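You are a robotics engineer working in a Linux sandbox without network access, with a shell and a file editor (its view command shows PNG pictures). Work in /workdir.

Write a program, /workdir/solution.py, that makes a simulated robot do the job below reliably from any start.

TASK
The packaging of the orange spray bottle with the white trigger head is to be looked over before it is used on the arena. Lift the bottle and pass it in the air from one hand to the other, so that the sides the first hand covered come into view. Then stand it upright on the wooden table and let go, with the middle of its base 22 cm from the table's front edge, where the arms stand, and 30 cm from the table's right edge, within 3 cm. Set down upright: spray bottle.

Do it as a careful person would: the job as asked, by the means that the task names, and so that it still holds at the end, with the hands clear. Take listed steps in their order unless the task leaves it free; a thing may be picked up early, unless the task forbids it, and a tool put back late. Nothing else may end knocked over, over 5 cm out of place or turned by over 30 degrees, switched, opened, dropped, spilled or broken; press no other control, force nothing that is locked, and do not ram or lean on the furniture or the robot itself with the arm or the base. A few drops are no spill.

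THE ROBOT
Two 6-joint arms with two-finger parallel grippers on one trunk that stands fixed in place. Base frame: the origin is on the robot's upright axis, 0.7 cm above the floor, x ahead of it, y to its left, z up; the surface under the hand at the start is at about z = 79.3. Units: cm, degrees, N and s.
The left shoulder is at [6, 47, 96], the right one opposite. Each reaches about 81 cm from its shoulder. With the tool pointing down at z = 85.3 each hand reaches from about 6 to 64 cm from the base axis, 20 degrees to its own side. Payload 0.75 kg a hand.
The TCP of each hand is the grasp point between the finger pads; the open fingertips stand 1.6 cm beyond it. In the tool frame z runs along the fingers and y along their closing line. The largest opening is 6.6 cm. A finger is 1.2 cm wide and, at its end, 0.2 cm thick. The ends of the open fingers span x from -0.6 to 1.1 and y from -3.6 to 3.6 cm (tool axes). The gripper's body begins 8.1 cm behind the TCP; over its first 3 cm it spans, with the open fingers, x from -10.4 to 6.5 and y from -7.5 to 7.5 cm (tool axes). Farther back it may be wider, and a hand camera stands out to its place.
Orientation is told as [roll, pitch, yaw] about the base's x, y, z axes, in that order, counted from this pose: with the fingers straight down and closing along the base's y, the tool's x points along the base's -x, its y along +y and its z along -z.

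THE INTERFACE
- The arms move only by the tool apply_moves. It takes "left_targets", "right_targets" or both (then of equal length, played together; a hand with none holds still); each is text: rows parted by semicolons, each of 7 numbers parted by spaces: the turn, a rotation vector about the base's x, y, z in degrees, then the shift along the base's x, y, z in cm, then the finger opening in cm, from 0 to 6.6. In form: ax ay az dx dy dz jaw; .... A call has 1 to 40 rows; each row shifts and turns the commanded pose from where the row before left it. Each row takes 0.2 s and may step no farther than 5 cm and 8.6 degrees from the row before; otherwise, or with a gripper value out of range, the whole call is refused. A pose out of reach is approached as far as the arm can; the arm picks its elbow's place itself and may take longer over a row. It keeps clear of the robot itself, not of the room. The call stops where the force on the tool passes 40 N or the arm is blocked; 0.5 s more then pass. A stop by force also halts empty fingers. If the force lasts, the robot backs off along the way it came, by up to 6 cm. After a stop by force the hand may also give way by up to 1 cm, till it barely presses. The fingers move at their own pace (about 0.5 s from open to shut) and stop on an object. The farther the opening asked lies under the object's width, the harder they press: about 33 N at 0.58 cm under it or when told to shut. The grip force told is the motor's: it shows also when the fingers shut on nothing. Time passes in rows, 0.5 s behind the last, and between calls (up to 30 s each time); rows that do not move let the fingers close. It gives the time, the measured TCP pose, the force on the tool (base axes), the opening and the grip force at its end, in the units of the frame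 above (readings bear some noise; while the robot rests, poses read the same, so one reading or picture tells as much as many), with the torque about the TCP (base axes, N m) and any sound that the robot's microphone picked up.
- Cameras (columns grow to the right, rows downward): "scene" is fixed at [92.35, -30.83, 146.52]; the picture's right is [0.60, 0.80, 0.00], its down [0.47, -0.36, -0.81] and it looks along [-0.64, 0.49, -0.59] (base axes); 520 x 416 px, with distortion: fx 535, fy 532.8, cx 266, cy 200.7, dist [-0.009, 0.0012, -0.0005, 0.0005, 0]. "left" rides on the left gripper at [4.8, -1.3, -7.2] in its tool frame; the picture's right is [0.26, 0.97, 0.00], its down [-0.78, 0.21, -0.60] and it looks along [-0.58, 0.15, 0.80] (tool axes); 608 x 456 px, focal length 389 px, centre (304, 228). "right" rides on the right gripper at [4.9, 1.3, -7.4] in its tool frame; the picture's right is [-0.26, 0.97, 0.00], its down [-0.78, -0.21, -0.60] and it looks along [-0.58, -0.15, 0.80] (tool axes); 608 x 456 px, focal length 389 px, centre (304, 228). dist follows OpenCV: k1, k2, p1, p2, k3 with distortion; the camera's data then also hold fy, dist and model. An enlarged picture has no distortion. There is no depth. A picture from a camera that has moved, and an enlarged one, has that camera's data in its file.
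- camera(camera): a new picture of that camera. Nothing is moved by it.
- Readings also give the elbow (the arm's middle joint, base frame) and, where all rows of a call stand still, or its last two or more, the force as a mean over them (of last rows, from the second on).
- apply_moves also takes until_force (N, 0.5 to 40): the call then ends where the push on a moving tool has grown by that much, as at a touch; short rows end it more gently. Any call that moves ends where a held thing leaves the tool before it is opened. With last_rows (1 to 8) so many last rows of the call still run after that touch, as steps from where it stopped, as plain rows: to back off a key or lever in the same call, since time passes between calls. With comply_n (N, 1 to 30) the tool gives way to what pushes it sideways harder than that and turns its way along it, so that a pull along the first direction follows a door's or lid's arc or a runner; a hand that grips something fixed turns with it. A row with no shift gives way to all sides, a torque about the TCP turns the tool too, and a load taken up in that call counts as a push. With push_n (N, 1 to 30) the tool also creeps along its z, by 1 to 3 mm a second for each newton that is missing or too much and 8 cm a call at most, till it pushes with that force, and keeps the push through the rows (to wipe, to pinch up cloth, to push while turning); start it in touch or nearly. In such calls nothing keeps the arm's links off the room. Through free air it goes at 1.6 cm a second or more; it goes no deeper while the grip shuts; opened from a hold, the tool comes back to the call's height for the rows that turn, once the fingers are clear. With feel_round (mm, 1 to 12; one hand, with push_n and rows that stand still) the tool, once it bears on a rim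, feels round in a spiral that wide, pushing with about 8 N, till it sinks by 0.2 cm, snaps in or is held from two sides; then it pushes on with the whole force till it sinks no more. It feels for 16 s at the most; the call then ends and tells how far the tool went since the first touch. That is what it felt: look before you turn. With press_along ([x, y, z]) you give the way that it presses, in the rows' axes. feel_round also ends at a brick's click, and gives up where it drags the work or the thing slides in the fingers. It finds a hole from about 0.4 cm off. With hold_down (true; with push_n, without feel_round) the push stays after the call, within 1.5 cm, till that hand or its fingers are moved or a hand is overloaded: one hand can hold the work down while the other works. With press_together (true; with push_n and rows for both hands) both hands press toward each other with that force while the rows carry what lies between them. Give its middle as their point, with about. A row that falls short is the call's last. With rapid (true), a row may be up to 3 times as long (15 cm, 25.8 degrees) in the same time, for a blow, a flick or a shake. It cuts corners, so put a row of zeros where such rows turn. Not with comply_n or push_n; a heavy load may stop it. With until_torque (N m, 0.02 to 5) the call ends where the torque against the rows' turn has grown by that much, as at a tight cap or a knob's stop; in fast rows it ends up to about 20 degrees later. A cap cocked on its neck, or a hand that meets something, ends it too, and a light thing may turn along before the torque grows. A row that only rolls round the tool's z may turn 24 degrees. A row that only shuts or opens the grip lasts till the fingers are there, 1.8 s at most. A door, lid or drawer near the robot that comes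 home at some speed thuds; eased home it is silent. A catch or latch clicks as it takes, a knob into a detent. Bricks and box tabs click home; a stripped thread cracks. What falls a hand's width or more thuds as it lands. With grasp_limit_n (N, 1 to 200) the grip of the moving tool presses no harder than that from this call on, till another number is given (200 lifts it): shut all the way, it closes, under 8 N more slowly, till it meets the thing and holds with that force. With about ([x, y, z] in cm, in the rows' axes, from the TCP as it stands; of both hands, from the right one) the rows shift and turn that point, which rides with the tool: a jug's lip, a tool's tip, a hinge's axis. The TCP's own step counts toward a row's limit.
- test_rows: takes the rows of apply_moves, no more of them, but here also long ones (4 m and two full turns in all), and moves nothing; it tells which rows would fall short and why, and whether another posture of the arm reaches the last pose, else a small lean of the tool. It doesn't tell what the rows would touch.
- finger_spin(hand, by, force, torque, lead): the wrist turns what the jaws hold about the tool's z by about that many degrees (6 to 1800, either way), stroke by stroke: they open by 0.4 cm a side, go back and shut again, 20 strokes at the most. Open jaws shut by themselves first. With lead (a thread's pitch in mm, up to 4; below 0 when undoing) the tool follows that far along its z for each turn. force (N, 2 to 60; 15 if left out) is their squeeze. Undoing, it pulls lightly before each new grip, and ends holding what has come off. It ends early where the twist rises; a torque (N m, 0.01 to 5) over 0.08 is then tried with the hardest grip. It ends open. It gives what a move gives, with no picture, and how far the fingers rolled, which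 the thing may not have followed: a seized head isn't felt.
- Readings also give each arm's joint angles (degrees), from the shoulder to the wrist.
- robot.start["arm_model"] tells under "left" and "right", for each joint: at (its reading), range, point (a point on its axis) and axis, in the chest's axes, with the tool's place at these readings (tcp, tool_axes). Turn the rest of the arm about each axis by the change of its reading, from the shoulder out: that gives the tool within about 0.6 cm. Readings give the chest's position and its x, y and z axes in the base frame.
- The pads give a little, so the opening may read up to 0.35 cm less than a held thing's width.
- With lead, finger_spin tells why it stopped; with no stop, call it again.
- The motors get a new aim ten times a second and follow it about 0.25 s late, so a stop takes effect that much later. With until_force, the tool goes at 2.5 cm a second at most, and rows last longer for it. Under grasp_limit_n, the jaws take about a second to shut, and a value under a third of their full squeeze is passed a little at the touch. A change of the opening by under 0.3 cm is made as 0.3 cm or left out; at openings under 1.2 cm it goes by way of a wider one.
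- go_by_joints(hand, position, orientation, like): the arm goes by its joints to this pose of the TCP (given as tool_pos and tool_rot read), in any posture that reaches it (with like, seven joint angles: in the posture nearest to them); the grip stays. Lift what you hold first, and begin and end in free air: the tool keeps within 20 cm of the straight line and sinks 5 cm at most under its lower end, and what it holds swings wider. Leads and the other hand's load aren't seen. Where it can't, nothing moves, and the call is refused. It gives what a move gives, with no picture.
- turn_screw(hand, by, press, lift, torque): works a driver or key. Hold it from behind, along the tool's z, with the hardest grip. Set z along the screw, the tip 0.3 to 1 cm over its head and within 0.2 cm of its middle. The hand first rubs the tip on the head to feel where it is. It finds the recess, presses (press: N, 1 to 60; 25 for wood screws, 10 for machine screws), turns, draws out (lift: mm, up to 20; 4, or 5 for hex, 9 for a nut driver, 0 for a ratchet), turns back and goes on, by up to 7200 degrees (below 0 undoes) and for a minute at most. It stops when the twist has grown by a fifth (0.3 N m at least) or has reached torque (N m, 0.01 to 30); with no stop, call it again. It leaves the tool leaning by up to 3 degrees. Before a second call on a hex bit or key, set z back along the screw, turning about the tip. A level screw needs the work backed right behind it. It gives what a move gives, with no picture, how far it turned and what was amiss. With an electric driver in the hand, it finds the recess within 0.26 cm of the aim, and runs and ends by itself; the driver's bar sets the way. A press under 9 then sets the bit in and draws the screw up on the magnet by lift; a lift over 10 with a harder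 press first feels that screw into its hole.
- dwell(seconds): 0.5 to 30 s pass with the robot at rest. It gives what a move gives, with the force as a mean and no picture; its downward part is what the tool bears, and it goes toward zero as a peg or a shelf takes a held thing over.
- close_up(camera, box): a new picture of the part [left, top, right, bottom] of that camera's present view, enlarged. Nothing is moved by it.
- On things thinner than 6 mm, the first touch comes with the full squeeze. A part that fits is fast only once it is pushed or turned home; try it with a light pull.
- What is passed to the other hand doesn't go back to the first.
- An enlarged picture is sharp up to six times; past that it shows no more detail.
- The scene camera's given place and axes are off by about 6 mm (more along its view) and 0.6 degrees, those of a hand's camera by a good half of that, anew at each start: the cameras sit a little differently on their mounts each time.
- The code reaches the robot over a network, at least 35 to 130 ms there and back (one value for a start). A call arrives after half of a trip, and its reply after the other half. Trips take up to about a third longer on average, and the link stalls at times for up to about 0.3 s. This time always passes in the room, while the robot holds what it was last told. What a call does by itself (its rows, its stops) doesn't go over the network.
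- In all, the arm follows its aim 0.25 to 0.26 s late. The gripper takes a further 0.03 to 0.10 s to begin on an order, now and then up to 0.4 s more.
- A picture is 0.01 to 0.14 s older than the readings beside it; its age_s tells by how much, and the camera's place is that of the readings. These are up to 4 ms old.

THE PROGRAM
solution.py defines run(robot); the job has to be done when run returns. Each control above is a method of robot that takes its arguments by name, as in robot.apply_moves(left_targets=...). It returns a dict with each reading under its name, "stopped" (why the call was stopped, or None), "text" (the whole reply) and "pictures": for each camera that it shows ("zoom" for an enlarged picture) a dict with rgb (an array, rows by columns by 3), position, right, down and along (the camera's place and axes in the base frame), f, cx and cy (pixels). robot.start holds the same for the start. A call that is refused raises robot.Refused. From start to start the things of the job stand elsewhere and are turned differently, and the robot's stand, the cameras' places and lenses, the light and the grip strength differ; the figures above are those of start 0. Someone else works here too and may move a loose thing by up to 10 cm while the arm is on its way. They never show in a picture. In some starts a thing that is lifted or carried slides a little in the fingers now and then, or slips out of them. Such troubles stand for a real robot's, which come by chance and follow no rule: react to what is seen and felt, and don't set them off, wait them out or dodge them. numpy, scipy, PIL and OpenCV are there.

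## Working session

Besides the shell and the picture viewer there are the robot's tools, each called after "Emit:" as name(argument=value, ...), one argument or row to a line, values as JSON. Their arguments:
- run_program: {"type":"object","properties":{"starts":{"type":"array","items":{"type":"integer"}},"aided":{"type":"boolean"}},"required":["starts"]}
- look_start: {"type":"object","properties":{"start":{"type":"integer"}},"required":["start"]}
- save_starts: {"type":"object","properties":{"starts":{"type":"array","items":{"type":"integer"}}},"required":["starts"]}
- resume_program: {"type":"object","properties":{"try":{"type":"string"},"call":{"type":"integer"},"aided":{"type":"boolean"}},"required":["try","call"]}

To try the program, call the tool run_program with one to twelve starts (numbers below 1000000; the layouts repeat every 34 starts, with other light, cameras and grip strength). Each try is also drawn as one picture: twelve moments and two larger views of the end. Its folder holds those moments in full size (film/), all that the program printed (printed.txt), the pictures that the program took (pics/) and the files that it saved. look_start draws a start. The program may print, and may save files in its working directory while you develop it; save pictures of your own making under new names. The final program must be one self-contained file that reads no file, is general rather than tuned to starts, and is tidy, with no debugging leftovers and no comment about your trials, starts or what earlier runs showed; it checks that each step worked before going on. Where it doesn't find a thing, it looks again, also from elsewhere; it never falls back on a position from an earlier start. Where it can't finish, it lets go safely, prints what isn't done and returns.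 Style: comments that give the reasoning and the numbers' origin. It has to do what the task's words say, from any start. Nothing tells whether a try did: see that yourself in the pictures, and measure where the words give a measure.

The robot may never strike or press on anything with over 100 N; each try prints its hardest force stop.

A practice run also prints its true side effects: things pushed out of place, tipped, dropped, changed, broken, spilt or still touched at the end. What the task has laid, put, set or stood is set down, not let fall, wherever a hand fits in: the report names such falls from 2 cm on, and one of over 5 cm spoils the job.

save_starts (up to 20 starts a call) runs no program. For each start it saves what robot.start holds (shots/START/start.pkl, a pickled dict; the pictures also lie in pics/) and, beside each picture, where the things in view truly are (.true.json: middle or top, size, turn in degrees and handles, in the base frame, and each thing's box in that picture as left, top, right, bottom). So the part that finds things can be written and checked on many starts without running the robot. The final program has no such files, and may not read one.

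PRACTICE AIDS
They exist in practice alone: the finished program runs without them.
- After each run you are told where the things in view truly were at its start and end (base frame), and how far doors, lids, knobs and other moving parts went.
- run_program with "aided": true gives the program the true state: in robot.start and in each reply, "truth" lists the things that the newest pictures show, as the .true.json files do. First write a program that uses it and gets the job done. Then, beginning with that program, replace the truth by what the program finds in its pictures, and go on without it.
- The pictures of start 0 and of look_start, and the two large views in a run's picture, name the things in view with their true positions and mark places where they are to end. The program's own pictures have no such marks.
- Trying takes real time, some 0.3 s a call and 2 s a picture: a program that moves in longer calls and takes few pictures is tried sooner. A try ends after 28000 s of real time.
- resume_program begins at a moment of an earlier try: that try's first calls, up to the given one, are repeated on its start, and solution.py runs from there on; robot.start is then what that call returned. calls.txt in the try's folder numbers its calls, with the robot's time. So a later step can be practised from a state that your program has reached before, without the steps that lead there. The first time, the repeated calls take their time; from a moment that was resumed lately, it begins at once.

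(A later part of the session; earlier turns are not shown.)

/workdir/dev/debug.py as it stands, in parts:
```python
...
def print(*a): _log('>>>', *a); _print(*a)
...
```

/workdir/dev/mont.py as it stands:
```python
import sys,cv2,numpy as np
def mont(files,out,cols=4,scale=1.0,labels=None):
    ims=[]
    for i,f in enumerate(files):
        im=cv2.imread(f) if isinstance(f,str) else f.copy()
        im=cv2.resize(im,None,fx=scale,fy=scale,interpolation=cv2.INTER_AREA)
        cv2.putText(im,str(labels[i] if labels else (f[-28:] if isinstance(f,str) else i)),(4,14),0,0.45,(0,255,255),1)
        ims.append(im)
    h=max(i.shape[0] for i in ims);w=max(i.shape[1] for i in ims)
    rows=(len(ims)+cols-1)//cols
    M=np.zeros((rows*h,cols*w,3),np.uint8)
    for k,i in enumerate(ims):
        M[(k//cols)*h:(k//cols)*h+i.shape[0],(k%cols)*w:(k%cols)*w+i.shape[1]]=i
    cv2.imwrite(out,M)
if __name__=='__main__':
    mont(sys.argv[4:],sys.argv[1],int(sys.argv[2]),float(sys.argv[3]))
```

```bash
cd /workdir && cat src/f_grips.py && cat src/c_bottle.py && cat runs/028_start7/log.txt | cut -c1-190 | sed -n '1,400p' | grep -n -E '>>>|HELD' | head -30; ls runs/028_start7 runs/028_start7/film | head -80
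```

```text
# ---------------------------------------------------------------- the grips

# The first hand takes the head by its flat cheeks, right over the stem, so the bottle hangs upright.
HEAD_GRIP = np.array([0.2, 0.0, 20.3])
# The second takes the neck. That leaves cheeks and label in view, and the wider collar (from
# 16.4 cm up) can't slide through the fingers.
NECK_GRIP = np.array([0.0, 0.0, 14.85])


class Grip:
    """A tool pose in the bottle's frame, with the stations (offsets) on the way in, the opening
    to come in with, and the twist by which the closing fingers will turn the bottle."""

    def __init__(self, pose, stations, gape=OPEN, twist=0.0):
        self.pose, self.stations, self.gape, self.twist = pose, [*stations, np.zeros(3)], gape, twist

    def poses(self, bottle, onward=()):
        """The tool's poses on the way in, and as it takes the bottle through the poses onward."""
        return ([bottle @ self.pose.shifted(station) for station in self.stations]
                + [pose @ self.pose for pose in onward])


def head_grips():
    """Best first: leaning in over the nozzle, the hand leaves the bottle's back to the other one
    and its camera sees the whole bottle. Other leans and skews serve where that is hard to reach."""
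    for azimuth, lean, skew in ((180, 65, 0), (180, 78, 0), (180, 50, 0), (180, 78, 10), (180, 78, 18),
                                (180, 65, -15), (180, 25, 0), (180, 0, 0), (0, 0, 0)):
        # The way in is steep: at the last station the fingers are still 2 cm above the head.
        way_in = turn([0, 0, azimuth]) @ [-np.tan(np.radians(0.7 * (lean - 30))), 0, 1]
        yield Grip(Pose(HEAD_GRIP, pointing(azimuth + skew, lean)), (14 * way_in, 5.5 * way_in), twist=skew)


def neck_grip(skew):
    """Nearly level fingers pass under the head's tail: from behind, or from skew degrees aside."""
    R = turn([0, 0, skew])
    return Grip(Pose(NECK_GRIP + 0.2 * R[:, 0], pointing(skew, 85)), (R @ (-13, 0, 5), R @ (-6, 0, 1.5)),
                OPEN if abs(skew) < 45 else NARROW)


def lying_grips(bottle, shoulder, most_pitch):
    """Grips from above on a lying bottle's neck. Leaning away from the shoulder adds reach.
    The fingers may pitch along the neck, but a roll round it brings one tip nearer to the table:
    it is kept to 15 degrees, and the grip is made shallower by as much as the tip sinks."""
    down = unit(-bottle.R[2] * (1, 1, 0))
    away = unit((bottle.points(NECK_GRIP) - shoulder) * (1, 1, 0)) @ bottle.R
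    for lean, sign in product((0, 25, 50), (1, -1)):
        pitch, roll = min(lean * away[2], most_pitch), np.clip(lean * away @ np.cross(UP, down), -15, 15)
        R = (turn(roll * UP) @ turn(pitch * np.cross(down, UP))
             @ np.column_stack([sign * UP, np.cross(down, sign * UP), down]))
        # The tips, 1.6 cm beyond the TCP, are to go as deep as the neck's underside (1.3 cm).
        depth = 1.3 - 1.6 * np.cos(np.radians(pitch)) - 0.03 * abs(roll)
        # The fingers keep 0.3 cm off the trigger's side and come the last bit straight down.
        # Pitched over the shoulder, they move up to the collar so as not to shut on the slope.
        place = NECK_GRIP + (-0.3, 0, 0.025 * max(pitch, 0) - 0.3) + depth * down
        yield Grip(Pose(place, R), (R @ (7, 0, -16), turn(roll * UP) @ (-4.5 * down)), NARROW)


def tipped(bottle, rise, swing=0.0):
    """A lying bottle, raised and swung (degrees) about its heel, which stays on the table."""
    hinge = unit(np.cross(bottle.R[:, 2], UP))
    heel = bottle.p + 2.2 * np.cross(bottle.R[:, 2], hinge)      # the base's rounded rim
    return bottle.turned(rise * hinge, heel).turned(swing * UP, heel)


def rising(bottle, swing):
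    """Poses that stand a lying bottle up: the head comes off the table, swings round, and rises."""
    steps = [(10, 0)] + [(20, angle) for angle in np.linspace(0, swing, abs(swing) // 20 + 1)]
    steps += [(rise, swing) for rise in np.linspace(20, bottle.tilt(), 6)[1:]]
    return [tipped(bottle, *step) for step in steps]


def easiest(options, ease, enough=40.0):
    """The first option whose ease is enough, else the easiest, or None if none can be done."""
    best, most = None, 3.0
    for option in options:
        value = ease(option)
        if value >= enough:
            return option
        if value > most:
            best, most = option, value
    return best


# ---------------------------------------------------------------- the bottle

# Its frame: the origin in the middle of the base, x toward the nozzle, z up.
# The sizes (cm) were measured in pictures of it. Each part is convex.

def rings(*sections):
    """Points of level rings, each given as (height, half width, half thickness, squareness)."""
    angle = np.linspace(0, 2 * np.pi, 24, endpoint=False)
    circle = np.column_stack([np.cos(angle), np.sin(angle)])
    return np.vstack([np.column_stack([np.sign(circle) * abs(circle) ** (2 / square) * (a, b),
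                                       np.full(24, z)]) for z, a, b, square in sections])


def slab(half, bevel, *profile):
    """Points of a flat part with bevelled edges, from its profile in (x, z)."""
    outer = np.array(profile, float)
    sides = np.array([unit(side) for side in np.roll(outer, -1, 0) - outer])
    inward = np.column_stack([sides[:, 1], -sides[:, 0]])
    inner = outer + bevel * np.array([unit(way) for way in inward + np.roll(inward, 1, 0)])
    return np.array([(x, sign * y, z) for sign in (-1, 1)
                     for y, ring in ((half - bevel, outer), (half, inner)) for x, z in ring])


ORANGE, WHITE = 1, 2
PARTS = (
    (ORANGE, rings((0, 3.2, 2.0, 2.7), (0.8, 4.03, 2.5, 2.7), (8.2, 4.0, 2.52, 2.7),    # body
                   (9.5, 3.55, 2.25, 2.6), (13, 1.77, 1.6, 2.1))),
    (ORANGE, rings((13, 1.77, 1.6, 2.1), (14.1, 1.3, 1.3, 2))),                         # shoulder
    (ORANGE, rings((14.1, 1.3, 1.3, 2), (16.4, 1.3, 1.3, 2))),                          # neck
    (ORANGE, rings((16.4, 1.62, 1.62, 2), (18.15, 1.62, 1.62, 2))),                     # collar
    (ORANGE, rings((18.15, 1.0, 1.0, 2), (19.3, 1.0, 1.0, 2))),                         # stem
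    (ORANGE, slab(0.7, 0.1, (3.1, 19.9), (3.85, 20.1), (4.5, 17.5), (3.8, 17.6))),      # trigger
    (ORANGE, slab(0.7, 0.1, (3.8, 17.6), (4.5, 17.5), (4.2, 15.7), (3.7, 15.7))),
    (ORANGE, slab(0.8, 0.15, (4.25, 20.6), (4.25, 22.1), (5.6, 22.1), (5.6, 20.6))),    # nozzle
    (WHITE, slab(1.18, 0.2, (-3.85, 18.4), (-3.3, 20.8), (-2.75, 21.8), (-2.2, 22.15),  # head
                 (4.0, 22.5), (4.25, 22.2), (4.25, 20.35), (1.0, 19.4), (-3.5, 18.15))),
)
MIDDLE = np.array([0.0, 0.0, 11.0])
BELLY = np.array([0.0, 0.0, 8.0])        # about the middle of all that is orange


def draw_bottle(view, bottle):
    """The picture's pixels labelled with the part that should show there (0: none)."""
    labels = np.zeros(view.shape, np.uint8)
    hulls = [view.hull(bottle.points(points)) for _, points in PARTS]
    eye = (bottle.inverse() @ view.pose).p
    distances = [length(eye - np.clip(eye, points.min(0), points.max(0))) for _, points in PARTS]
    for k in np.argsort(distances)[::-1]:
        fill(labels, hulls[k][0], int(k) + 1)
    return labels, hulls


def colours_of(labels):
    return np.array([0] + [colour for colour, _ in PARTS], np.uint8)[labels]


def cover(view, bottle):
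    """The share of the bottle's area in which the picture has the right colour."""
    colours = colours_of(draw_bottle(view, bottle)[0]) * view.free
    agree = (colours == ORANGE) & view.orange | (colours == WHITE) & view.white
    return float(agree.sum() / max((colours > 0).sum(), 1))


def outline(view, bottle, spacing):
    """Points on the bottle where the colour should change: places, outward normals, colours."""
    labels, hulls = draw_bottle(view, bottle)
    places, normals, parts = [], [], []
    for k, (pixels, order) in enumerate(hulls):
        pixels, corners = np.vstack([pixels, pixels[:1]]), PARTS[k][1][np.r_[order, order[0]]]
        sides = np.diff(pixels, axis=0)
        sizes = np.maximum(np.linalg.norm(sides, axis=1), 1e-6)
        ends = np.r_[0, np.cumsum(sizes)]
        steps = np.arange(spacing / 2, ends[-1], spacing)
        side = np.searchsorted(ends, steps) - 1
        share = ((steps - ends[side]) / sizes[side])[:, None]
        places.append(corners[side] * (1 - share) + corners[side + 1] * share)
        normals.append(np.column_stack([sides[side, 1], -sides[side, 0]]) / sizes[side, None])
        parts.append(np.full(len(steps), k + 1))
    places, normals, parts = np.vstack(places), np.vstack(normals), np.concatenate(parts)
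    pixels, depth = view.project(bottle.points(places))
    keep = (depth > 1) & (pixels > 4).all(1) & (pixels < np.array(view.shape[::-1]) - 5).all(1)
    places, normals, parts, pixels = places[keep], normals[keep], parts[keep], pixels[keep]

    def at(image, offset):
        columns, rows = np.round(pixels + offset * normals).astype(int).T
        return image[rows, columns]

    colours = colours_of(parts)
    keep = (at(labels, -1.5) == parts) & (colours_of(at(labels, 2.0)) != colours) & at(view.free, 0)
    return places[keep], normals[keep], colours[keep]


def find_edges(view, pixels, normals, colours, reach):
    """For each outline point, how far along its normal the colour really ends, if it does."""
    steps = np.arange(-reach - 3, reach + 4)
    lines = pixels[:, None] + steps[None, :, None] * normals[:, None]
    orange = (colours == ORANGE)[:, None]
    value = np.where(orange, sample(view.warmth, lines), sample(view.whiteness, lines))
    inside = np.where(orange, sample(view.orange, lines), sample(view.white, lines)) > 0.5
    free = sample(view.free, lines) > 0.99
    drop = value[:, 1:-5] + value[:, 2:-4] - value[:, 4:-2] - value[:, 5:-1]
    usable = (inside[:, :-6] | inside[:, 1:-5]) & free[:, :-6] & free[:, 6:] & (drop > 0.16)
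    # Any clear edge is as good as another, so among those the nearest wins.
    peak = (drop >= np.roll(drop, 1, 1)) & (drop >= np.roll(drop, -1, 1))
    peak[:, [0, -1]] = False
    merit = np.minimum(drop, 0.5) * (usable & peak) * (1 - 0.5 * abs(steps[3:-3]) / reach)
    best, row = np.clip(merit.argmax(1), 1, 2 * reach - 1), np.arange(len(pixels))
    before, top, after = (drop[row, best + k] for k in (-1, 0, 1))
    fine = np.clip(0.5 * (after - before) / np.maximum(2 * top - before - after, 1e-3), -0.5, 0.5)
    return best - reach + fine, merit.max(1) > 0


def centre_on_colours(view, bottle, reach):
    """Shifts the bottle across the view, by up to reach cm, to where the colours suit it best."""
    depth = max(view.project(bottle.points(MIDDLE))[1], 8.0)
    pad = int(min(reach * view.f[0] / depth, 200) / 3) + 1
    colours = colours_of(draw_bottle(view, bottle)[0])
    score = 0
    for colour, seen in ((ORANGE, view.orange), (WHITE, view.white)):
        inner = (colours == colour)[::3, ::3].astype(np.float32)
        rim = cv2.dilate(inner, np.ones((7, 7))) - inner
        seen = np.pad((view.free * (seen - 0.3))[::3, ::3].astype(np.float32), pad)
        score = score + cv2.matchTemplate(seen, inner - 0.7 * rim, cv2.TM_CCORR)
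    across = np.linspace(-1, 1, 2 * pad + 1) ** 2
    score = np.maximum(score, 1e-3) * (1 - 0.1 * (across + across[:, None]))
    shift = 3.0 * (np.array(np.unravel_index(score.argmax(), score.shape))[::-1] - pad)
    return bottle.shifted(view.pose.R[:, :2] @ (shift / view.f * depth))


class Sighting:
    """The bottle fitted to one picture, from a guess that is off by about the given errors
    (cm along the axes and degrees about them). The guess settles what the picture can't tell."""

    def __init__(self, view, guess, place_error, turn_error, begin, axes=np.eye(3)):
        self.view, self.pose = view, begin
        self.edges = self.match = self.cover = 0.0
        errors = np.r_[np.broadcast_to(place_error, 3), np.broadcast_to(turn_error, 3)]
        root = np.kron(np.eye(2), axes) / errors
        trust = root @ root.T
        scale = view.f[0] / max(length(self.pose.points(MIDDLE) - view.pose.p), 12.0)  # px per cm
        for reach in (1.2, 1.2, 0.9, 0.7, 0.5, 0.4, 0.3, 0.3):                         # cm
            places, normals, colours = outline(view, self.pose, max(2.0, 0.25 * scale))
            if len(places) < 20:
                return
            pixels = view.project(self.pose.points(places))[0]
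            offset, found = find_edges(view, pixels, normals, colours, max(3, int(reach * scale)))
            targets = pixels + offset[:, None] * normals
            for _ in range(3):
                miss = self.improve(places, normals, targets, found, guess, trust,
                                    max(0.7, 0.3 * reach * scale))
        good = found & (abs(miss) < max(1.5, 0.2 * scale))
        self.edges, self.match = int(good.sum()), float(good.mean())
        self.cover = cover(view, self.pose)

    def improve(self, places, normals, targets, found, guess, trust, noise):
        """One Gauss-Newton step, in which edges far from the outline count for little."""
        view, pivot, points = self.view, self.pose.points(MIDDLE), self.pose.points(places)
        pixels, depth = view.project(points)
        miss = ((targets - pixels) * normals).sum(1)
        slope = np.column_stack([normals * view.f, -((pixels - view.centre) * normals).sum(1)])
        slope = slope / np.maximum(depth, 0.3)[:, None] @ view.pose.R.T
        J = np.column_stack([slope, np.radians(np.cross(points - pivot, slope))])
        # Neighbouring points share their errors, so about five of them count as one.
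        weight = found / (1 + (miss / noise) ** 2) ** 2 / (5 * noise ** 2)
        off = np.r_[pivot - guess.points(MIDDLE), turn_vector(self.pose.R @ guess.R.T)]
        step = np.linalg.solve(J.T * weight @ J + trust, J.T @ (weight * miss) - trust @ off)
        self.pose = self.pose.turned(step[3:], pivot).shifted(step[:3])
        return miss - J @ step


def best_of(sightings, edges, share):
    """The best sighting, or None, of those in which so many outline points lie on edges and such
    a share of outline and area looks right. Plain views reach 0.8; glare can halve that."""
    sound = [seen for seen in sightings if seen.edges >= edges and min(seen.match, seen.cover) >= share]
    return max(sound, key=lambda seen: seen.match * seen.cover * seen.edges ** 0.3, default=None)


def standing(place, yaw):
    return Pose(place, turn([0, 0, yaw]))


def lowest(bottle):
    return min(bottle.points(points)[:, 2].min() for _, points in PARTS)


def search(view, z):
    """Tries the bottle on the largest orange spots: standing, then lying on either flat side,
    then with its head propped up on something."""
    _, _, stats, centres = cv2.connectedComponentsWithStats(view.orange.astype(np.uint8))
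    areas = stats[1:, cv2.CC_STAT_AREA]
    spots = [centres[k + 1] for k in np.argsort(-areas)[:4] if areas[k] > 150]
    found = []
    for tilt, tilt_error in ((0, 2), (90, 6), (76, 6), (62, 6)):
        for spot, roll, yaw in product(spots, {tilt, -tilt}, range(0, 360, 30)):
            R = turn([0, 0, yaw]) @ turn([roll, 0, 0])
            guess = Pose(-R @ BELLY, R)
            guess = guess.shifted(view.at_height(spot, z - lowest(guess)))
            found.append(Sighting(view, guess, (8, 8, 1), (tilt_error, tilt_error, 30),
                                  centre_on_colours(view, guess, 5)))
        if any(seen.edges > 120 and seen.match > 0.75 for seen in found):
            break
    return best_of(found, 80, 0.55) or best_of(found, 100, 0.45)


30:>>> KNOCKED -150
45:  HELD 49 right tilt 99.7 mid [33.6  8.6 82.5] foot 84.4 yaw 107 tilt [ 29.  -95.4] tcp [-0.4 -1.  14.3] | TRUE mid [33.5  8.3 82.6] foot 78.2 yaw 104 tilt 98
51:  HELD 54 right tilt 75.4 mid [ 38.8 -10.6  85.8] foot 83.0 yaw 109 tilt [ 25.6 -70.9] tcp [-0.5 -0.7 14.4] | TRUE mid [ 38.8 -10.9  85.8] foot 80.3 yaw 109 tilt 76
58:  HELD 60 right tilt 76.8 mid [ 39.2 -10.3  85.7] foot 83.1 yaw 109 tilt [ 26.4 -72.1] tcp [-0.5 -0.6 14.5] | TRUE mid [ 39.1 -10.7  85.5] foot 80.3 yaw 109 tilt 77
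83:  HELD 84 right tilt 94.8 mid [ 37.6 -11.2  83. ] foot 83.9 yaw 102 tilt [ 20.2 -92.6] tcp [-0.5 -0.5 14.3] | TRUE mid [ 37.5 -11.7  82.8] foot 79.1 yaw 101 tilt 95
96:  HELD 97 right tilt 11.1 mid [49.8 -9.9 93. ] foot 82.0 yaw 40 tilt [9.6 5.6] tcp [-0.4 -0.4 14.5] | TRUE mid [ 49.2 -10.5  92.8] foot 81.1 yaw 39 tilt 11
101:  HELD 102 right tilt 0.1 mid [ 50.2 -11.   97.6] foot 86.3 yaw 40 tilt [0.  0.1] tcp [-0.5 -0.5 14.5] | TRUE mid [ 49.6 -11.7  97.4] foot 86.1 yaw 39 tilt 1
105:  HELD 106 right tilt 0.6 mid [ 50.  -11.   95.1] foot 83.8 yaw 40 tilt [ 0.2 -0.6] tcp [-0.5 -0.5 14.6] | TRUE mid [ 49.4 -11.7  94.9] foot 83.6 yaw 39 tilt 1
120:  HELD 121 right tilt 3.3 mid [ 49.9 -11.1  92.2] foot 80.9 yaw 40 tilt [ 0.2 -3.3] tcp [-0.5 -0.5 14.6] | TRUE mid [ 49.3 -11.7  92. ] foot 80.5 yaw 39 tilt 3
135:>>> Trouble: the bottle isn't where it was
147:>>> Trouble: the bottle isn't where it was
156:>>> Trouble: the bottle is out of reach
162:>>> Trouble: the bottle is out of reach
168:>>> Trouble: the bottle is out of reach
174:>>> Trouble: the bottle is out of reach
180:>>> Trouble: the bottle is out of reach
183:>>> Not done: the bottle was passed from hand to hand, but doesn't stand at its place.
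runs/028_start7:
calls.txt
film
film.png
fit_036_scene.jpg
fit_040_right.jpg
fit_043_right.jpg
fit_045_right.jpg
fit_048_left.jpg
fit_049_right.jpg
fit_053_left.jpg
fit_054_right.jpg
fit_059_left.jpg
fit_060_right.jpg
fit_067_scene.jpg
fit_072_right.jpg
fit_075_right.jpg
fit_079_right.jpg
fit_083_left.jpg
fit_084_right.jpg
fit_096_scene.jpg
fit_097_right.jpg
fit_101_scene.jpg
fit_102_right.jpg
fit_105_scene.jpg
fit_106_right.jpg
fit_120_scene.jpg
fit_121_right.jpg
fit_131_scene.jpg
fit_135_right.jpg
fit_141_scene.jpg
fit_142_left.jpg
fit_146_right.jpg
fit_152_scene.jpg
fit_153_left.jpg
fit_154_right.jpg
fit_157_scene.jpg
fit_158_left.jpg
fit_159_right.jpg
fit_162_scene.jpg
fit_163_left.jpg
fit_164_right.jpg
fit_167_scene.jpg
fit_168_left.jpg
fit_169_right.jpg
fit_172_scene.jpg
fit_173_left.jpg
fit_174_right.jpg
log.pkl
log.txt
pics
printed.txt
solution.py

runs/028_start7/film:
00_0s.png
01_29s.png
02_48s.png
03_71s.png
04_90s.png
05_117s.png
06_138s.png
07_164s.png
08_202s.png
09_232s.png
10_267s.png
11_310s.png
```

```bash
cd /workdir && cat src/a_geom.py src/b_view.py src/e_arm.py
```

```text
"""Passes the orange spray bottle from the left hand to the right and stands it at its place.

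1. Both hands take pictures of the table. The wood's grain in them tells the arms' errors and the
   top's height, and the front right corner tells where the bottle is to stand.
2. The bottle is found by fitting its shape to a picture.
3. The left hand lifts it by the head. The right hand takes its neck in the air, and the left
   lets go and backs off, which uncovers the sides that it held.
4. While the left hand watches that it hangs upright, the right one lowers it till the table bears
   it, lets go and looks at where it stands.

After any trouble the hands are freed, the bottle is sought anew and the job goes on from there.
Units are cm and degrees.
"""
from itertools import combinations, cycle, islice, product

import cv2
import numpy as np
from scipy.spatial.transform import Rotation

# ---------------------------------------------------------------- geometry

UP = np.array([0.0, 0.0, 1.0])
TOOL_DOWN = np.diag([-1.0, 1.0, -1.0])   # the tool's axes at roll = pitch = yaw = 0


def turn(vector):
    """Rotation matrix of a rotation vector in degrees."""
    return cv2.Rodrigues(np.radians(np.asarray(vector, float)))[0]


def turn_vector(matrix):
    return Rotation.from_matrix(matrix).as_rotvec(degrees=True)


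def length(vector):
    return float(np.linalg.norm(vector))


def unit(vector):
    return np.asarray(vector, float) / max(length(vector), 1e-9)


def heading(vector):
    return float(np.degrees(np.arctan2(vector[1], vector[0])))


def wrap(angle):
    return (angle + 180.0) % 360.0 - 180.0


def turn_between(a, b):
    """Shortest rotation vector (degrees) that takes the unit vector a to b."""
    axis = np.cross(a, b)
    return unit(axis) * np.degrees(np.arctan2(length(axis), a @ b))


def pointing(azimuth, lean):
    """Tool axes for fingers that lean from straight down toward an azimuth, with the hand's
    camera on the upper side. From there it looks down past the fingers at the table."""
    return turn([0, 0, azimuth]) @ turn([0, -lean, 0]) @ TOOL_DOWN @ turn([0, 0, 180])


class Pose:
    """A place p and the axes R (as columns)."""

    def __init__(self, p, R):
        self.p, self.R = np.array(p, float), np.array(R, float)

    def __matmul__(self, other):
        return Pose(self.p + self.R @ other.p, self.R @ other.R)

    def inverse(self):
        return Pose(-self.R.T @ self.p, self.R.T)

    def points(self, local):
        return np.asarray(local, float) @ self.R.T + self.p

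    def shifted(self, by):
        return Pose(self.p + by, self.R)

    def turned(self, vector, about):
        R = turn(vector)
        return Pose(about + R @ (self.p - about), R @ self.R)

    def tilt(self):
        return length(turn_between(self.R[:, 2], UP))


# ---------------------------------------------------------------- pictures

# A finger as (z, x range, y range from its inner face) in the tool frame, with 0.4 cm to spare
# all round because the camera sits that much off its given place.
FINGER_SECTIONS = ((1.9, (-1.0, 1.0), (-0.4, 0.6)), (-6.0, (-1.8, 2.1), (-0.4, 3.4)))


class View:
    """One picture with its camera. For a hand's camera, tool and opening mask the fingers."""

    def __init__(self, picture, tool=None, opening=0.0, wood=None):
        self.f = np.array([picture["f"], picture.get("fy", picture["f"])], float)
        self.centre = np.array([picture["cx"], picture["cy"]], float)
        axes = np.column_stack([picture["right"], picture["down"], picture["along"]])
        self.pose = Pose(picture["position"], Rotation.from_matrix(axes).as_matrix())
        rgb = np.ascontiguousarray(picture["rgb"])
        if picture.get("dist") is not None:
            lens = np.array([[self.f[0], 0, self.centre[0]], [0, self.f[1], self.centre[1]], [0, 0, 1]])
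            rgb = cv2.undistort(rgb, lens, np.array(picture["dist"], float))
        self.rgb = rgb.astype(np.float32)
        self.shape = rgb.shape[:2]
        red, green, blue = cv2.split(cv2.GaussianBlur(self.rgb, (0, 0), 0.8))
        # Red against blue hardly changes in shade: about 0 on white, 0.3 on wood, 0.8 on orange.
        self.warmth = (red - blue) / (np.maximum(red, blue) + 15)
        hue = (green - blue) / np.maximum(red - blue, 1)        # 0 is red, 1 is yellow
        # In glare the red is clipped and orange shows as pale yellow; it still counts as orange.
        glare = ramp(red, 240, 252) * ramp(hue, 0.5, 0.65) * ramp(red - blue, 35, 60)
        self.warmth = np.maximum(self.warmth, np.where(glare > 0, 0.65 * glare, -1))
        hue[glare > 0.5] = 0.6
        self.whiteness = 0.35 * np.log(blue + 20) - self.warmth
        self.free = np.ones(self.shape, np.uint8)
        self.free[[0, 1, -2, -1], :] = self.free[:, [0, 1, -2, -1]] = 0
        if tool is not None:
            for side in (-1, 1):
                corners = [(x, side * (opening / 2 + y), z)
                           for z, xs, ys in FINGER_SECTIONS for x in xs for y in ys]
                fill(self.free, self.hull(tool.points(corners))[0], 0)
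        self.free = self.free > 0
        # The colour cast differs between cameras, so the limits go by the warmth of the wood.
        # White lies about 0.18 below it. The fingers are as neutral, but darker.
        if wood is None:
            brown = self.free & (self.warmth > 0.1) & (self.warmth < 0.5) & (red > 45)
            wood = np.median(self.warmth[brown]) if brown.any() else 0.25
        self.wood = wood
        self.orange = (self.warmth > 0.4 + 0.45 * wood) & (hue > 0.17) & (hue < 0.85) & (red > 45)
        self.white = (self.warmth < wood - 0.1) & (blue > 85)

    def project(self, points):
        local = (np.asarray(points, float) - self.pose.p) @ self.pose.R
        depth = local[..., 2:]
        return self.centre + self.f * local[..., :2] / np.maximum(depth, 0.3), depth[..., 0]

    def rays(self, pixels):
        flat = (np.asarray(pixels, float) - self.centre) / self.f
        return np.concatenate([flat, np.ones_like(flat[..., :1])], -1) @ self.pose.R.T

    def at_height(self, pixels, z):
        rays = self.rays(pixels)
        return self.pose.p + rays * (z - self.pose.p[2]) / np.minimum(rays[..., 2:], -1e-3)

    def hull(self, points):
        """Outline of a convex body in the picture, and which of its points form it."""
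        pixels = self.project(points)[0]
        order = cv2.convexHull(pixels.astype(np.float32), returnPoints=False)[:, 0]
        return pixels[order], order


class HandView(View):
    """A hand camera's picture. Its pose is the one that the arm's calibration gives."""

    def __init__(self, picture, arm):
        super().__init__(picture, arm.read, arm.width, arm.wood)
        self.arm, self.joints, self.read = arm, arm.joints, arm.read
        self.on_tool = arm.read.inverse() @ self.pose
        self.correct()

    def correct(self):
        self.pose = self.arm.correction(self.joints) @ self.read @ self.on_tool.shifted(self.arm.mount)


def ramp(value, low, high):
    return np.clip((value - low) / (high - low), 0, 1)


def fill(image, polygon, value):
    cv2.fillConvexPoly(image, np.round(polygon * 8).astype(np.int32), value, shift=3)


def sample(image, pixels, smooth=True):
    pixels = np.asarray(pixels, np.float32)
    values = cv2.remap(image.astype(np.float32, copy=False), pixels[..., 0], pixels[..., 1],
                       cv2.INTER_LINEAR if smooth else cv2.INTER_NEAREST)
    return values.reshape(pixels.shape[:-1] + image.shape[2:])


# ---------------------------------------------------------------- the arms

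OPEN = 6.6
NARROW = 4.5     # from the side, a finger must pass between the neck (1.3 cm out) and the trigger (3.7)
# Half a centimetre under the width of head (2.4) and neck (2.6) gives a firm grip, about 25 N.
# Fingers told to shut would snap after a bottle that slips, and could fling it.
HOLD = 1.9


class Arm:
    """An arm's last readings, its kinematics, and how far it truly is from its readings."""

    def __init__(self, side, start):
        self.side, self.sign = side, 1 if side == "left" else -1
        model = start["arm_model"][side]
        chest = Pose(start["chest position"], np.array(start["chest axes"]).T)
        # Of the seven listed joints, one is a placeholder without an axis.
        self.real = [k for k, axis in enumerate(model["axis"]) if length(axis) > 0.5]
        self.home = np.array(model["at"])[self.real]
        self.limits = np.array(model["range"])[self.real]
        self.axes = np.array([unit(chest.R @ model["axis"][k]) for k in self.real])
        self.pivots = chest.points(model["point"])[self.real]
        self.shoulder = self.pivots[0]
        tool_axes = Rotation.from_matrix(np.array(model["tool_axes"]).T).as_matrix()
        self.tool = chest @ Pose(model["tcp"], tool_axes)
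        self.offsets, self.mount = np.zeros(6), np.zeros(3)      # of the joints and of the camera
        self.wood = None          # how warm the table looks to this hand's camera
        self.jaw = self.gape = OPEN     # the opening asked for now, and the one to let go with
        self.held = None          # the bottle's pose in the tool frame, while this hand has it
        self.update(start)

    def update(self, reply):
        rot = Rotation.from_euler("xyz", reply[self.side + "_tool_rot"], degrees=True)
        self.read = Pose(reply[self.side + "_tool_pos"], rot.as_matrix() @ TOOL_DOWN)
        self.joints = np.array(reply[self.side + "_joint angles"])[self.real]
        self.width, self.squeeze = reply[self.side + "_gripper_width"], reply[self.side + "_finger_force"]

    def forward(self, joints):
        """The tool's pose, and each joint's axis and a point on it."""
        link, axes, pivots = Pose(np.zeros(3), np.eye(3)), [], []
        for axis, pivot, angle in zip(self.axes, self.pivots, joints - self.home):
            axes.append(link.R @ axis)
            pivots.append(link.points(pivot))
            link = link.turned(axes[-1] * angle, pivots[-1])
        return link @ self.tool, np.array(axes), np.array(pivots)

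    def correction(self, joints):
        """What turns a pose as it is read at these joint angles into the true one."""
        return self.forward(joints + self.offsets)[0] @ self.forward(joints)[0].inverse()

    def error_at_start(self):
        return self.forward(self.home + self.offsets)[0].p - self.tool.p

    @property
    def pose(self):
        return self.correction(self.joints) @ self.read

    def solve(self, goal, joints=None):
        """Follows the straight way to goal. Returns the joint readings there and whether the
        arm gets there without running into a joint's stop."""
        joints = (self.joints if joints is None else joints) + self.offsets
        begin = self.forward(joints)[0]
        shift, swing = goal.p - begin.p, turn_vector(goal.R @ begin.R.T)
        count, free = int(max(length(shift) / 4, length(swing) / 6)) + 1, True
        for share in np.r_[np.repeat(np.arange(1, count + 1) / count, 2), np.ones(8)]:
            tool, axes, pivots = self.forward(joints)
            # The turn is weighted by the hand's length of 20 cm; damping calms a stretched arm.
            miss = np.r_[begin.p + share * shift - tool.p,
                         20 * np.radians(turn_vector(turn(share * swing) @ begin.R @ tool.R.T))]
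            J = np.vstack([np.cross(axes, tool.p - pivots).T, 20 * axes.T])
            step = np.degrees(J.T @ np.linalg.solve(J @ J.T + np.eye(6), miss))
            joints = np.clip(joints + step / max(1, abs(step).max() / 20), *self.limits.T)
            free = free and (joints != self.limits.T).all()
        return joints - self.offsets, free and length(miss) < 0.3

    def posture(self, goal):
        """Joint readings for goal, wherever the arm is now. They are sought from the posture of
        the start, swung toward goal and with the wrist's roll in mid-range."""
        swing = wrap(heading(goal.p - self.shoulder) - heading(self.tool.p - self.shoulder))
        return self.solve(goal, np.r_[self.home[0] + swing * self.axes[0, 2], self.home[1:5], 0])[0]

    def slack(self, joints):
        """How far (degrees) a posture is from a joint's stop, a straight wrist or a stretched arm
        (elbow at about 27). Near those, the joints' friction reads as a great force on the tool."""
        return min((joints - self.limits[:, 0]).min(), (self.limits[:, 1] - joints).min(),
                   joints[2] - 27, abs(joints[4]) - 5)

    def ease(self, poses):
        """The least slack on the way through these poses; -1 if one is out of reach. An empty hand
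        can take any posture first; one with the bottle has to go on from where it is."""
        joints, least = self.posture(poses[0]) if self.held is None else self.joints, np.inf
        for pose in poses:
            joints, reached = self.solve(pose, joints)
            if not reached:
                return -1.0
            least = min(least, self.slack(joints))
        return least
```

```bash
cd /workdir && python3 dev/mont.py /tmp/m.jpg 3 0.9 runs/028_start7/film/06_138s.png runs/028_start7/film/07_164s.png runs/028_start7/fit_121_right.jpg runs/028_start7/fit_120_scene.jpg runs/028_start7/fit_135_right.jpg runs/028_start7/fit_154_right.jpg
```

```text
(no output)
```

View /tmp/m.jpg

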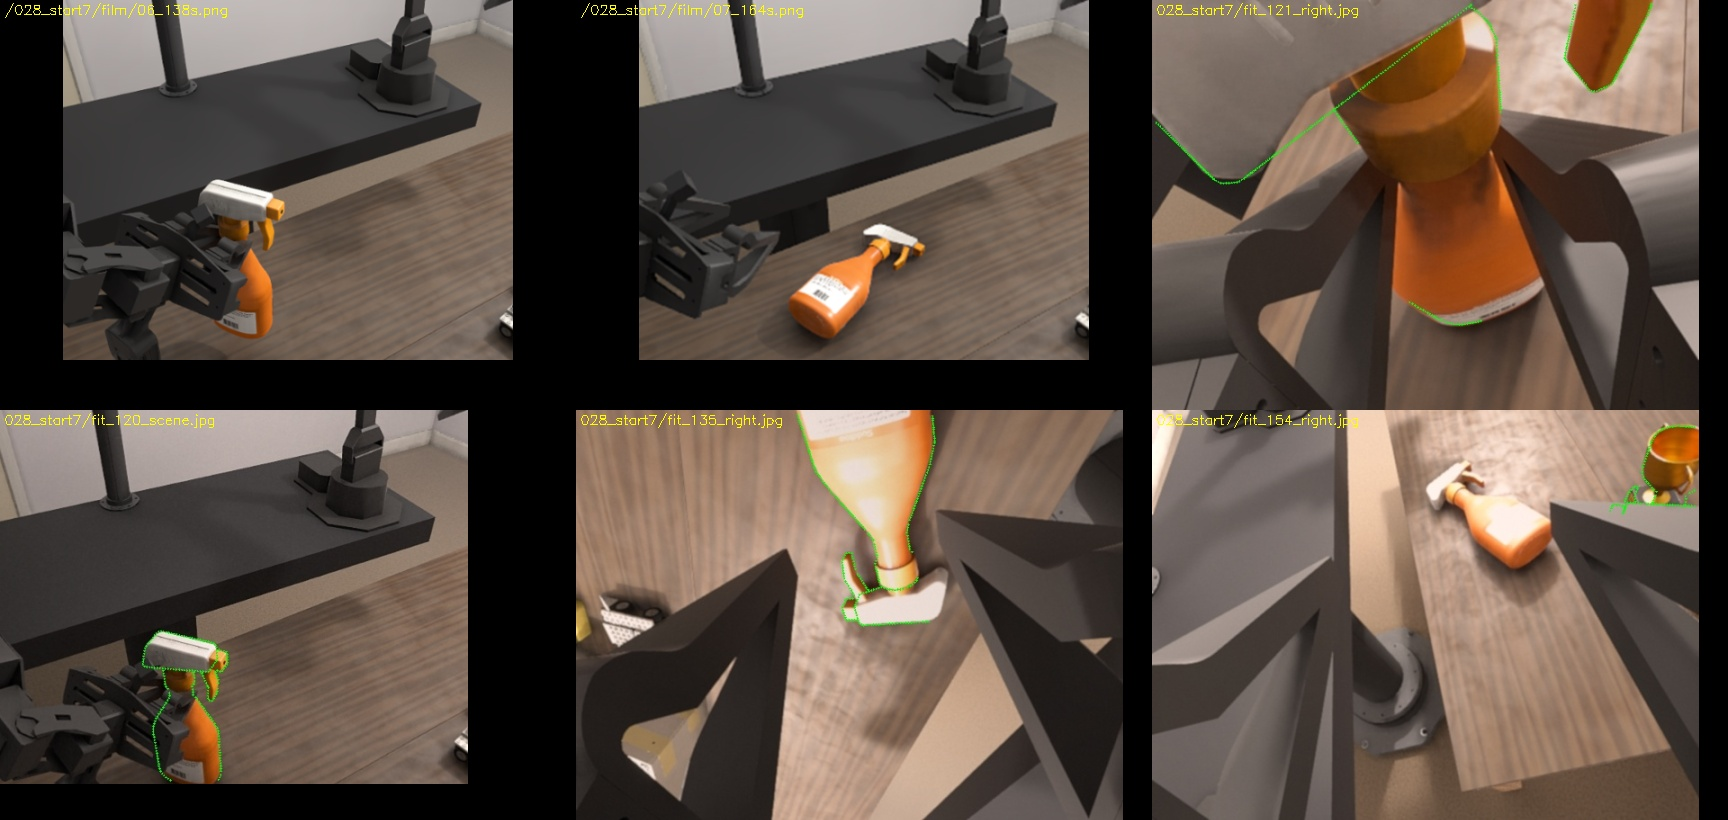

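```bash
cd /workdir && sed -n '118,128p' runs/028_start7/calls.txt | cut -c1-700; cat dev/debug.py | head -80; cat dev/knock.py
```

```text
118 155.1 s apply_moves
119 155.2 s camera
120 155.2 s camera
121 155.6 s camera
122 156.6 s apply_moves
123 158.4 s apply_moves
124 160.4 s apply_moves
125 161.8 s apply_moves
126 163.1 s apply_moves
127 163.9 s apply_moves
128 166.4 s go_by_joints


# ======== dev instrumentation (not in the final program)
import pickle as _pk, time as _t, traceback as _tb
np.set_printoptions(suppress=True, precision=1, linewidth=220)
_F = open('log.txt', 'w'); _S = dict(n=0, truth=None, pics=[], calls=0, raw=None)
def _log(*a): _F.write(' '.join(map(str, a)) + '\n'); _F.flush()
def _tr():
    b = [t for t in _S['truth'] or [] if t['name'] == 'small spray bottle']
    if not b: return ''
    b = b[0]; n = turn([0, 0, b.get('yaw', 0) + 180])[:, 0]
    return 'TRUE mid %s foot %.1f yaw %.0f tilt %s' % (np.array(b['centre']) - .8 * n, b['foot_top_z'][0], wrap(b.get('yaw', 0) + 180), b.get('tilt'))
def _ps(p): return 'mid %s foot %.1f yaw %.0f tilt %s' % (p.points([0, 0, 11.25]), p.p[2], heading(p.R[:, 0]), turn_between(UP, p.R[:, 2])[:2])
class _R:
    def __init__(s, r): s.r = r; s.start = r.start; s.Refused = r.Refused
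    def __getattr__(s, k):
        def f(**kw):
            o = getattr(s.r, k)(**kw); _S['calls'] += 1
            _S['truth'] = o.get('truth', _S['truth'])
            if k == 'camera': _S['raw'] = o['pictures'][kw['camera']]; _S['cam'] = kw['camera']
            if k == 'go_by_joints': _log('#%d %.0fs' % (_S['calls'], o['time_s']), 'JOINTS', kw['hand'], np.array(kw['like']), '->', np.array(o[kw['hand'] + '_joint angles']), np.array(o[kw['hand'] + '_tool_pos']), o['stopped'])
            if k == 'apply_moves':
                _S['last'] = {a: b for a, b in o.items() if a not in ('text', 'truth', 'pictures')}
                for h in ('left', 'right'):
                    if h + '_targets' in kw:
                        rows = np.array([r.split() for r in kw[h + '_targets'].split(';')], float)
                        _log('#%d %.0fs' % (_S['calls'], o['time_s']), h[0], len(rows), rows[:, 3:6].sum(0), '->', np.array(o[h + '_tool_pos']), 'F', np.round(o.get(h + '_mean force', o[h + '_contact_force'])), 'w', o[h + '_gripper_width'], o[h + '_finger_force'], (o['stopped'] or '')[:75], *[str(v) for a, v in o.items() if 'sound' in a or 'heard' in a])
            return o
        return f
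def _wrap(name, after):
    old = getattr(Job, name)
    def new(self, *a, **k):
        o = old(self, *a, **k); after(self, o, *a); return o
    setattr(Job, name, new)
def _pic(self, v, arm=None):
    _S['pics'].append((_S['calls'], _S['cam'], _S['raw'], _S.get('last'), _S['truth'], arm and (arm.offsets.copy(), arm.mount.copy(), arm.wood)))
def _draw(s, tag):
    v = s.view; im = v.rgb[..., ::-1].astype('u1').copy()
    for u in v.project(s.pose.points(outline(v, s.pose, 3)[0]))[0]: cv2.circle(im, tuple(np.round(u * 8).astype(int)), 6, (0, 255, 0), -1, shift=3)
    cv2.imwrite('fit_%03d_%s.jpg' % (_S['calls'], tag), im)
_best = best_of
def best_of(ss, *a):
    o = _best(ss, *a)
    s = o or max(ss, key=lambda s: s.match * s.cover, default=None)
    if s is None: _log('  look', _S['calls'], _S['cam'], 'NOTHING', _tr()); return o
    arm = getattr(s.view, 'arm', None)
    _S.setdefault('looks', []).append((_S['calls'], s.pose.p, s.pose.R, a, s.edges, s.match, s.cover, o is not None))
    _log('  look', _S['calls'], _S['cam'], '' if o else 'BAD', s.edges, '%.2f %.2f' % (s.match, s.cover), _ps(s.pose), 'tcp', (s.pose.inverse() @ arm.pose).p if arm else '', '|', _tr()); _draw(s, _S['cam'])
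    return o
_print = print
def print(*a): _log('>>>', *a); _print(*a)
def _survey(self, o, *a):
    st, ow, d = calibrate.info
    _log('survey', st[:9], st[9:18], 'n', np.bincount(ow[d < .15].ravel()), 'of', len(d), 'edges', np.round(find_table.info[0].ravel(), 2).tolist())
    _log('GOAL', np.round(self.table.spot(22, 30), 2).tolist(), 'yaw %.1f' % heading(self.table.corner.R[:, 0])); _S['table'] = (self.table.corner.p, self.table.corner.R)
_wrap('look_in_hand', lambda self, o, arm: _log('  HELD', _S['calls'], arm.side, 'tilt %.1f' % o.tilt(), _ps(o), 'tcp', arm.held.inverse().p, '|', _tr()))
_wrap('picture', _pic); _wrap('survey', _survey)
_run = run
def run(robot):
    try: _run(_R(robot))
    except Exception: _log(_tb.format_exc()); raise
    finally: _pk.dump({k: _S.get(k) for k in ('pics', 'looks', 'table')} | {'start': robot.start}, open('log.pkl', 'wb'))

# ---- dev only: topple the bottle first, to practise standing it up
_CASES = {(48, 9): (180, False), (36, 15): (180, False), (34, 20): (185, False), (47, 12.5): (0, False), (42, 24): (-70, False), (43, 0): (170, True), (41, 9): (-40, True), (50, 17): (150, False),
          (52, 32): (200, False), (50, 21): (110, False), (51, 10): (-150, True), (36, 13): (20, True)}
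_attempt = Job.attempt
def _first(self):
    Job.attempt = _attempt
    self.picture()
    t = [t for t in _S['truth'] if t['name'] == 'small spray bottle'][0]['centre']
    az, self.passed = _CASES[min(_CASES, key=lambda k: length(np.subtract(k, t[:2])))]
    d = turn([0, 0, az])[:, 0]; a = self.left; R = pointing(-90, 35)
    self.withdraw(self.right); self.park(self.right)
    p = np.array([t[0], t[1] - .3, self.table.z + 21]); back = 3.5 + 5 * abs(d[1])
    a.jaw = 0
    self.move({a: Pose(p - back * d + 13 * UP, R)}); self.settle(a, Pose(p - back * d, R), 3, .6)
    self.move({a: Pose(p + 6 * d, R)}, 1.5); self.move({a: a.pose.shifted(14 * UP)})
    self.clear(); _log('>>> KNOCKED', az)
    return _attempt(self)
Job.attempt = _first
```

```bash
cd /workdir && cat > solution.py <<'E'
import numpy as np
def run(robot):
    def show(o, tag):
        o = robot.camera(camera="right")
        b = [t for t in o['truth'] if t['name']=='small spray bottle']
        print(tag, o['right_tool_pos'], o['right_tool_rot'], b and (b[0]['centre'], b[0].get('tilt'), b[0].get('yaw')))
    show(None, 'start')
    o = robot.apply_moves(right_targets="; ".join(["0 0 0 0 0 0 4.5"]*3)); show(o, 'open')
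    o = robot.dwell(seconds=1); show(o, 'dwell')
    for k in range(7):
        d = np.array([2.6,-5.6,5.4])/7
        o = robot.apply_moves(right_targets="0 0 0 %.3f %.3f %.3f 4.5" % tuple(d)); show(o, k)
E
```

```text
(no output)
```

Emit:
resume_program(
  try="028_start7",
  call=122,
  aided=true,
)

```text
start 7: the program crashed; ended at 157 s after 1 calls; force stops 0; side effects: spray is still touched; picture: runs/029_start7/film.png
truly, at the start (base frame, cm): small spray bottle middle [51.4, 10.3, 91.8], turned -87.0 degrees; table front strip top [42.4, 35.4, 80.6], turned -87.0 degrees; small spray bottle trigger middle [51.2, 13.4, 98.6], turned to -0.0 degrees (shut 0.0, open 20.0); blue armour brick middle [63.6, 24.0, 84.8], turned 13.0 degrees; white flipper toy robot rear wheels middle [64.0, 24.1, 81.7], turned to -0.0 degrees (shut 0.0, open 360.0)
truly, at the end (base frame, cm): small spray bottle middle [49.9, -11.2, 92.0], turned -141.0 degrees; table front strip top [42.4, 35.4, 80.6], turned -87.0 degrees; small spray bottle trigger middle [52.0, -9.2, 98.9], turned to -0.0 degrees (shut 0.0, open 20.0); trophy cup middle [64.8, -8.5, 85.9], turned -97.0 degrees; blue armour brick middle [63.6, 24.0, 84.8], turned 13.0 degrees; white flipper toy robot rear wheels middle [64.0, 24.1, 81.7], turned to -0.0 degrees (shut 0.0, open 360.0); white flipper toy robot middle [67.6, 24.9, 82.5], turned 13.0 degrees; grey scoop of the white robot middle [69.2, 25.3, 83.0], turned to -0.0 degrees (shut 0.0, open 70.0)
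truly, parts that move: small spray bottle trigger turns from 0 (shut) to 20 (open) degrees: -0 at the start, -0 to -0 on the way, -0 at the end; white flipper toy robot rear wheels turns from 0 (shut) to 360 (open) degrees: -0 at the start, -0 to -0 on the way, -0 at the end; red score dial turns from 0 (shut) to 200 (open) degrees: 0 at the start, 0 to 0 on the way, 0 at the end; grey scoop of the white robot turns from 0 (shut) to 70 (open) degrees: -0 at the start, -0 to -0 on the way, -0 at the end; blue score dial turns from 0 (shut) to 200 (open) degrees: 0 at the start, 0 to 0 on the way, 0 at the end; dial turns from 0 (shut) to 355 (open) degrees: 0 at the start, 0 to 0 on the way, 0 at the end; bell plunger slides from 0 (shut) to 6 (open) mm: -0 at the start, -0 to -0 on the way, -0 at the end
Traceback (most recent call last):
  File "solution.py", line 7, in run
    show(None, 'start')
    ~~~~^^^^^^^^^^^^^^^
  File "solution.py", line 6, in show
    print(tag, o['right_tool_pos'], o['right_tool_rot'], b and (b[0]['centre'], b[0].get('tilt'), b[0].get('yaw')))
               ~^^^^^^^^^^^^^^^^^^
KeyError: 'right_tool_pos'
```

```bash
cd /workdir && cat > solution.py <<'E'
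import numpy as np
def run(robot):
    def show(o, tag):
        c = robot.camera(camera="right"); robot.camera(camera="scene")
        b = [t for t in c['truth'] if t['name']=='small spray bottle']
        print(tag, o['right_tool_pos'], o['right_tool_rot'], b and (b[0]['centre'], b[0].get('tilt'), b[0].get('yaw')))
    show(robot.start, 'start')
    o = robot.apply_moves(right_targets="; ".join(["0 0 0 0 0 0 4.5"]*3)); show(o, 'open')
    o = robot.dwell(seconds=1); show(o, 'dwell')
    for k in range(7):
        d = np.array([2.6,-5.6,5.4])/7
        o = robot.apply_moves(right_targets="0 0 0 %.3f %.3f %.3f 4.5" % tuple(d)); show(o, k)
E
```

```text
(no output)
```

Emit:
resume_program(
  try="028_start7",
  call=122,
  aided=true,
)

```text
start 7: the program ran to its end; ended at 168 s after 29 calls; force stops 0; side effects: none; picture: runs/030_start7/film.png
truly, at the start (base frame, cm): small spray bottle middle [51.4, 10.3, 91.8], turned -87.0 degrees; table front strip top [42.4, 35.4, 80.6], turned -87.0 degrees; small spray bottle trigger middle [51.2, 13.4, 98.6], turned to -0.0 degrees (shut 0.0, open 20.0); blue armour brick middle [63.6, 24.0, 84.8], turned 13.0 degrees; white flipper toy robot rear wheels middle [64.0, 24.1, 81.7], turned to -0.0 degrees (shut 0.0, open 360.0)
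truly, at the end (base frame, cm): small spray bottle middle [51.4, -11.9, 91.8], turned -148.0 degrees; table front strip top [42.4, 35.4, 80.6], turned -87.0 degrees; small spray bottle trigger middle [54.0, -10.3, 98.6], turned to -0.0 degrees (shut 0.0, open 20.0); trophy cup middle [64.8, -8.5, 85.9], turned -97.0 degrees; blue armour brick middle [63.6, 24.0, 84.8], turned 13.0 degrees; white flipper toy robot rear wheels middle [64.0, 24.1, 81.7], turned to -0.0 degrees (shut 0.0, open 360.0); white flipper toy robot middle [67.6, 24.9, 82.5], turned 13.0 degrees
truly, parts that move: small spray bottle trigger turns from 0 (shut) to 20 (open) degrees: -0 at the start, -0 to -0 on the way, -0 at the end; white flipper toy robot rear wheels turns from 0 (shut) to 360 (open) degrees: -0 at the start, -0 to -0 on the way, -0 at the end; grey scoop of the white robot turns from 0 (shut) to 70 (open) degrees: -0 at the start, -0 to -0 on the way, -0 at the end
start [49.52, -12.41, 95.64] [2.5, 61.7, -60.2] ([49.9, -11.2, 92.0], 3, -141.0)
open [49.53, -12.42, 95.64] [2.7, 61.7, -60.0] ([50.6, -11.3, 91.8], 0, -140.0)
dwell [49.53, -12.42, 95.63] [2.7, 61.7, -60.0] ([50.6, -11.3, 91.8], 0, -140.0)
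0 [49.56, -12.93, 95.72] [0.8, 61.9, -61.7] ([50.5, -11.3, 91.8], 0, -141.0)
1 [49.95, -13.77, 96.18] [0.1, 62.0, -62.4] ([50.6, -11.4, 91.9], 1, -141.0)
2 [50.36, -14.67, 96.66] [-1.0, 61.6, -63.3] ([51.0, -11.9, 91.9], 2, -147.0)
3 [50.88, -15.53, 97.59] [-0.4, 61.8, -62.8] ([51.1, -12.1, 91.9], 2, -148.0)
4 [51.27, -16.17, 98.5] [0.1, 61.9, -62.3] ([51.3, -11.9, 91.9], 0, -148.0)
5 [51.65, -16.99, 99.31] [0.1, 62.0, -62.3] ([51.4, -11.9, 91.8], 0, -148.0)
6 [52.08, -17.84, 100.37] [0.8, 61.9, -61.7] ([51.4, -11.9, 91.8], 0, -148.0)
```

```bash
cd /workdir && ls runs/030_start7/pics/*right.png | head -12 | tr '\n' ' '; python3 dev/mont.py /tmp/m.jpg 4 0.7 $(ls runs/030_start7/pics/*right.png | sed -n '2,9p')
```

```text
runs/030_start7/pics/147_right.png runs/030_start7/pics/150_right.png runs/030_start7/pics/153_right.png runs/030_start7/pics/156_right.png runs/030_start7/pics/159_right.png runs/030_start7/pics/162_right.png runs/030_start7/pics/165_right.png runs/030_start7/pics/168_right.png runs/030_start7/pics/171_right.png runs/030_start7/pics/174_right.png 
```

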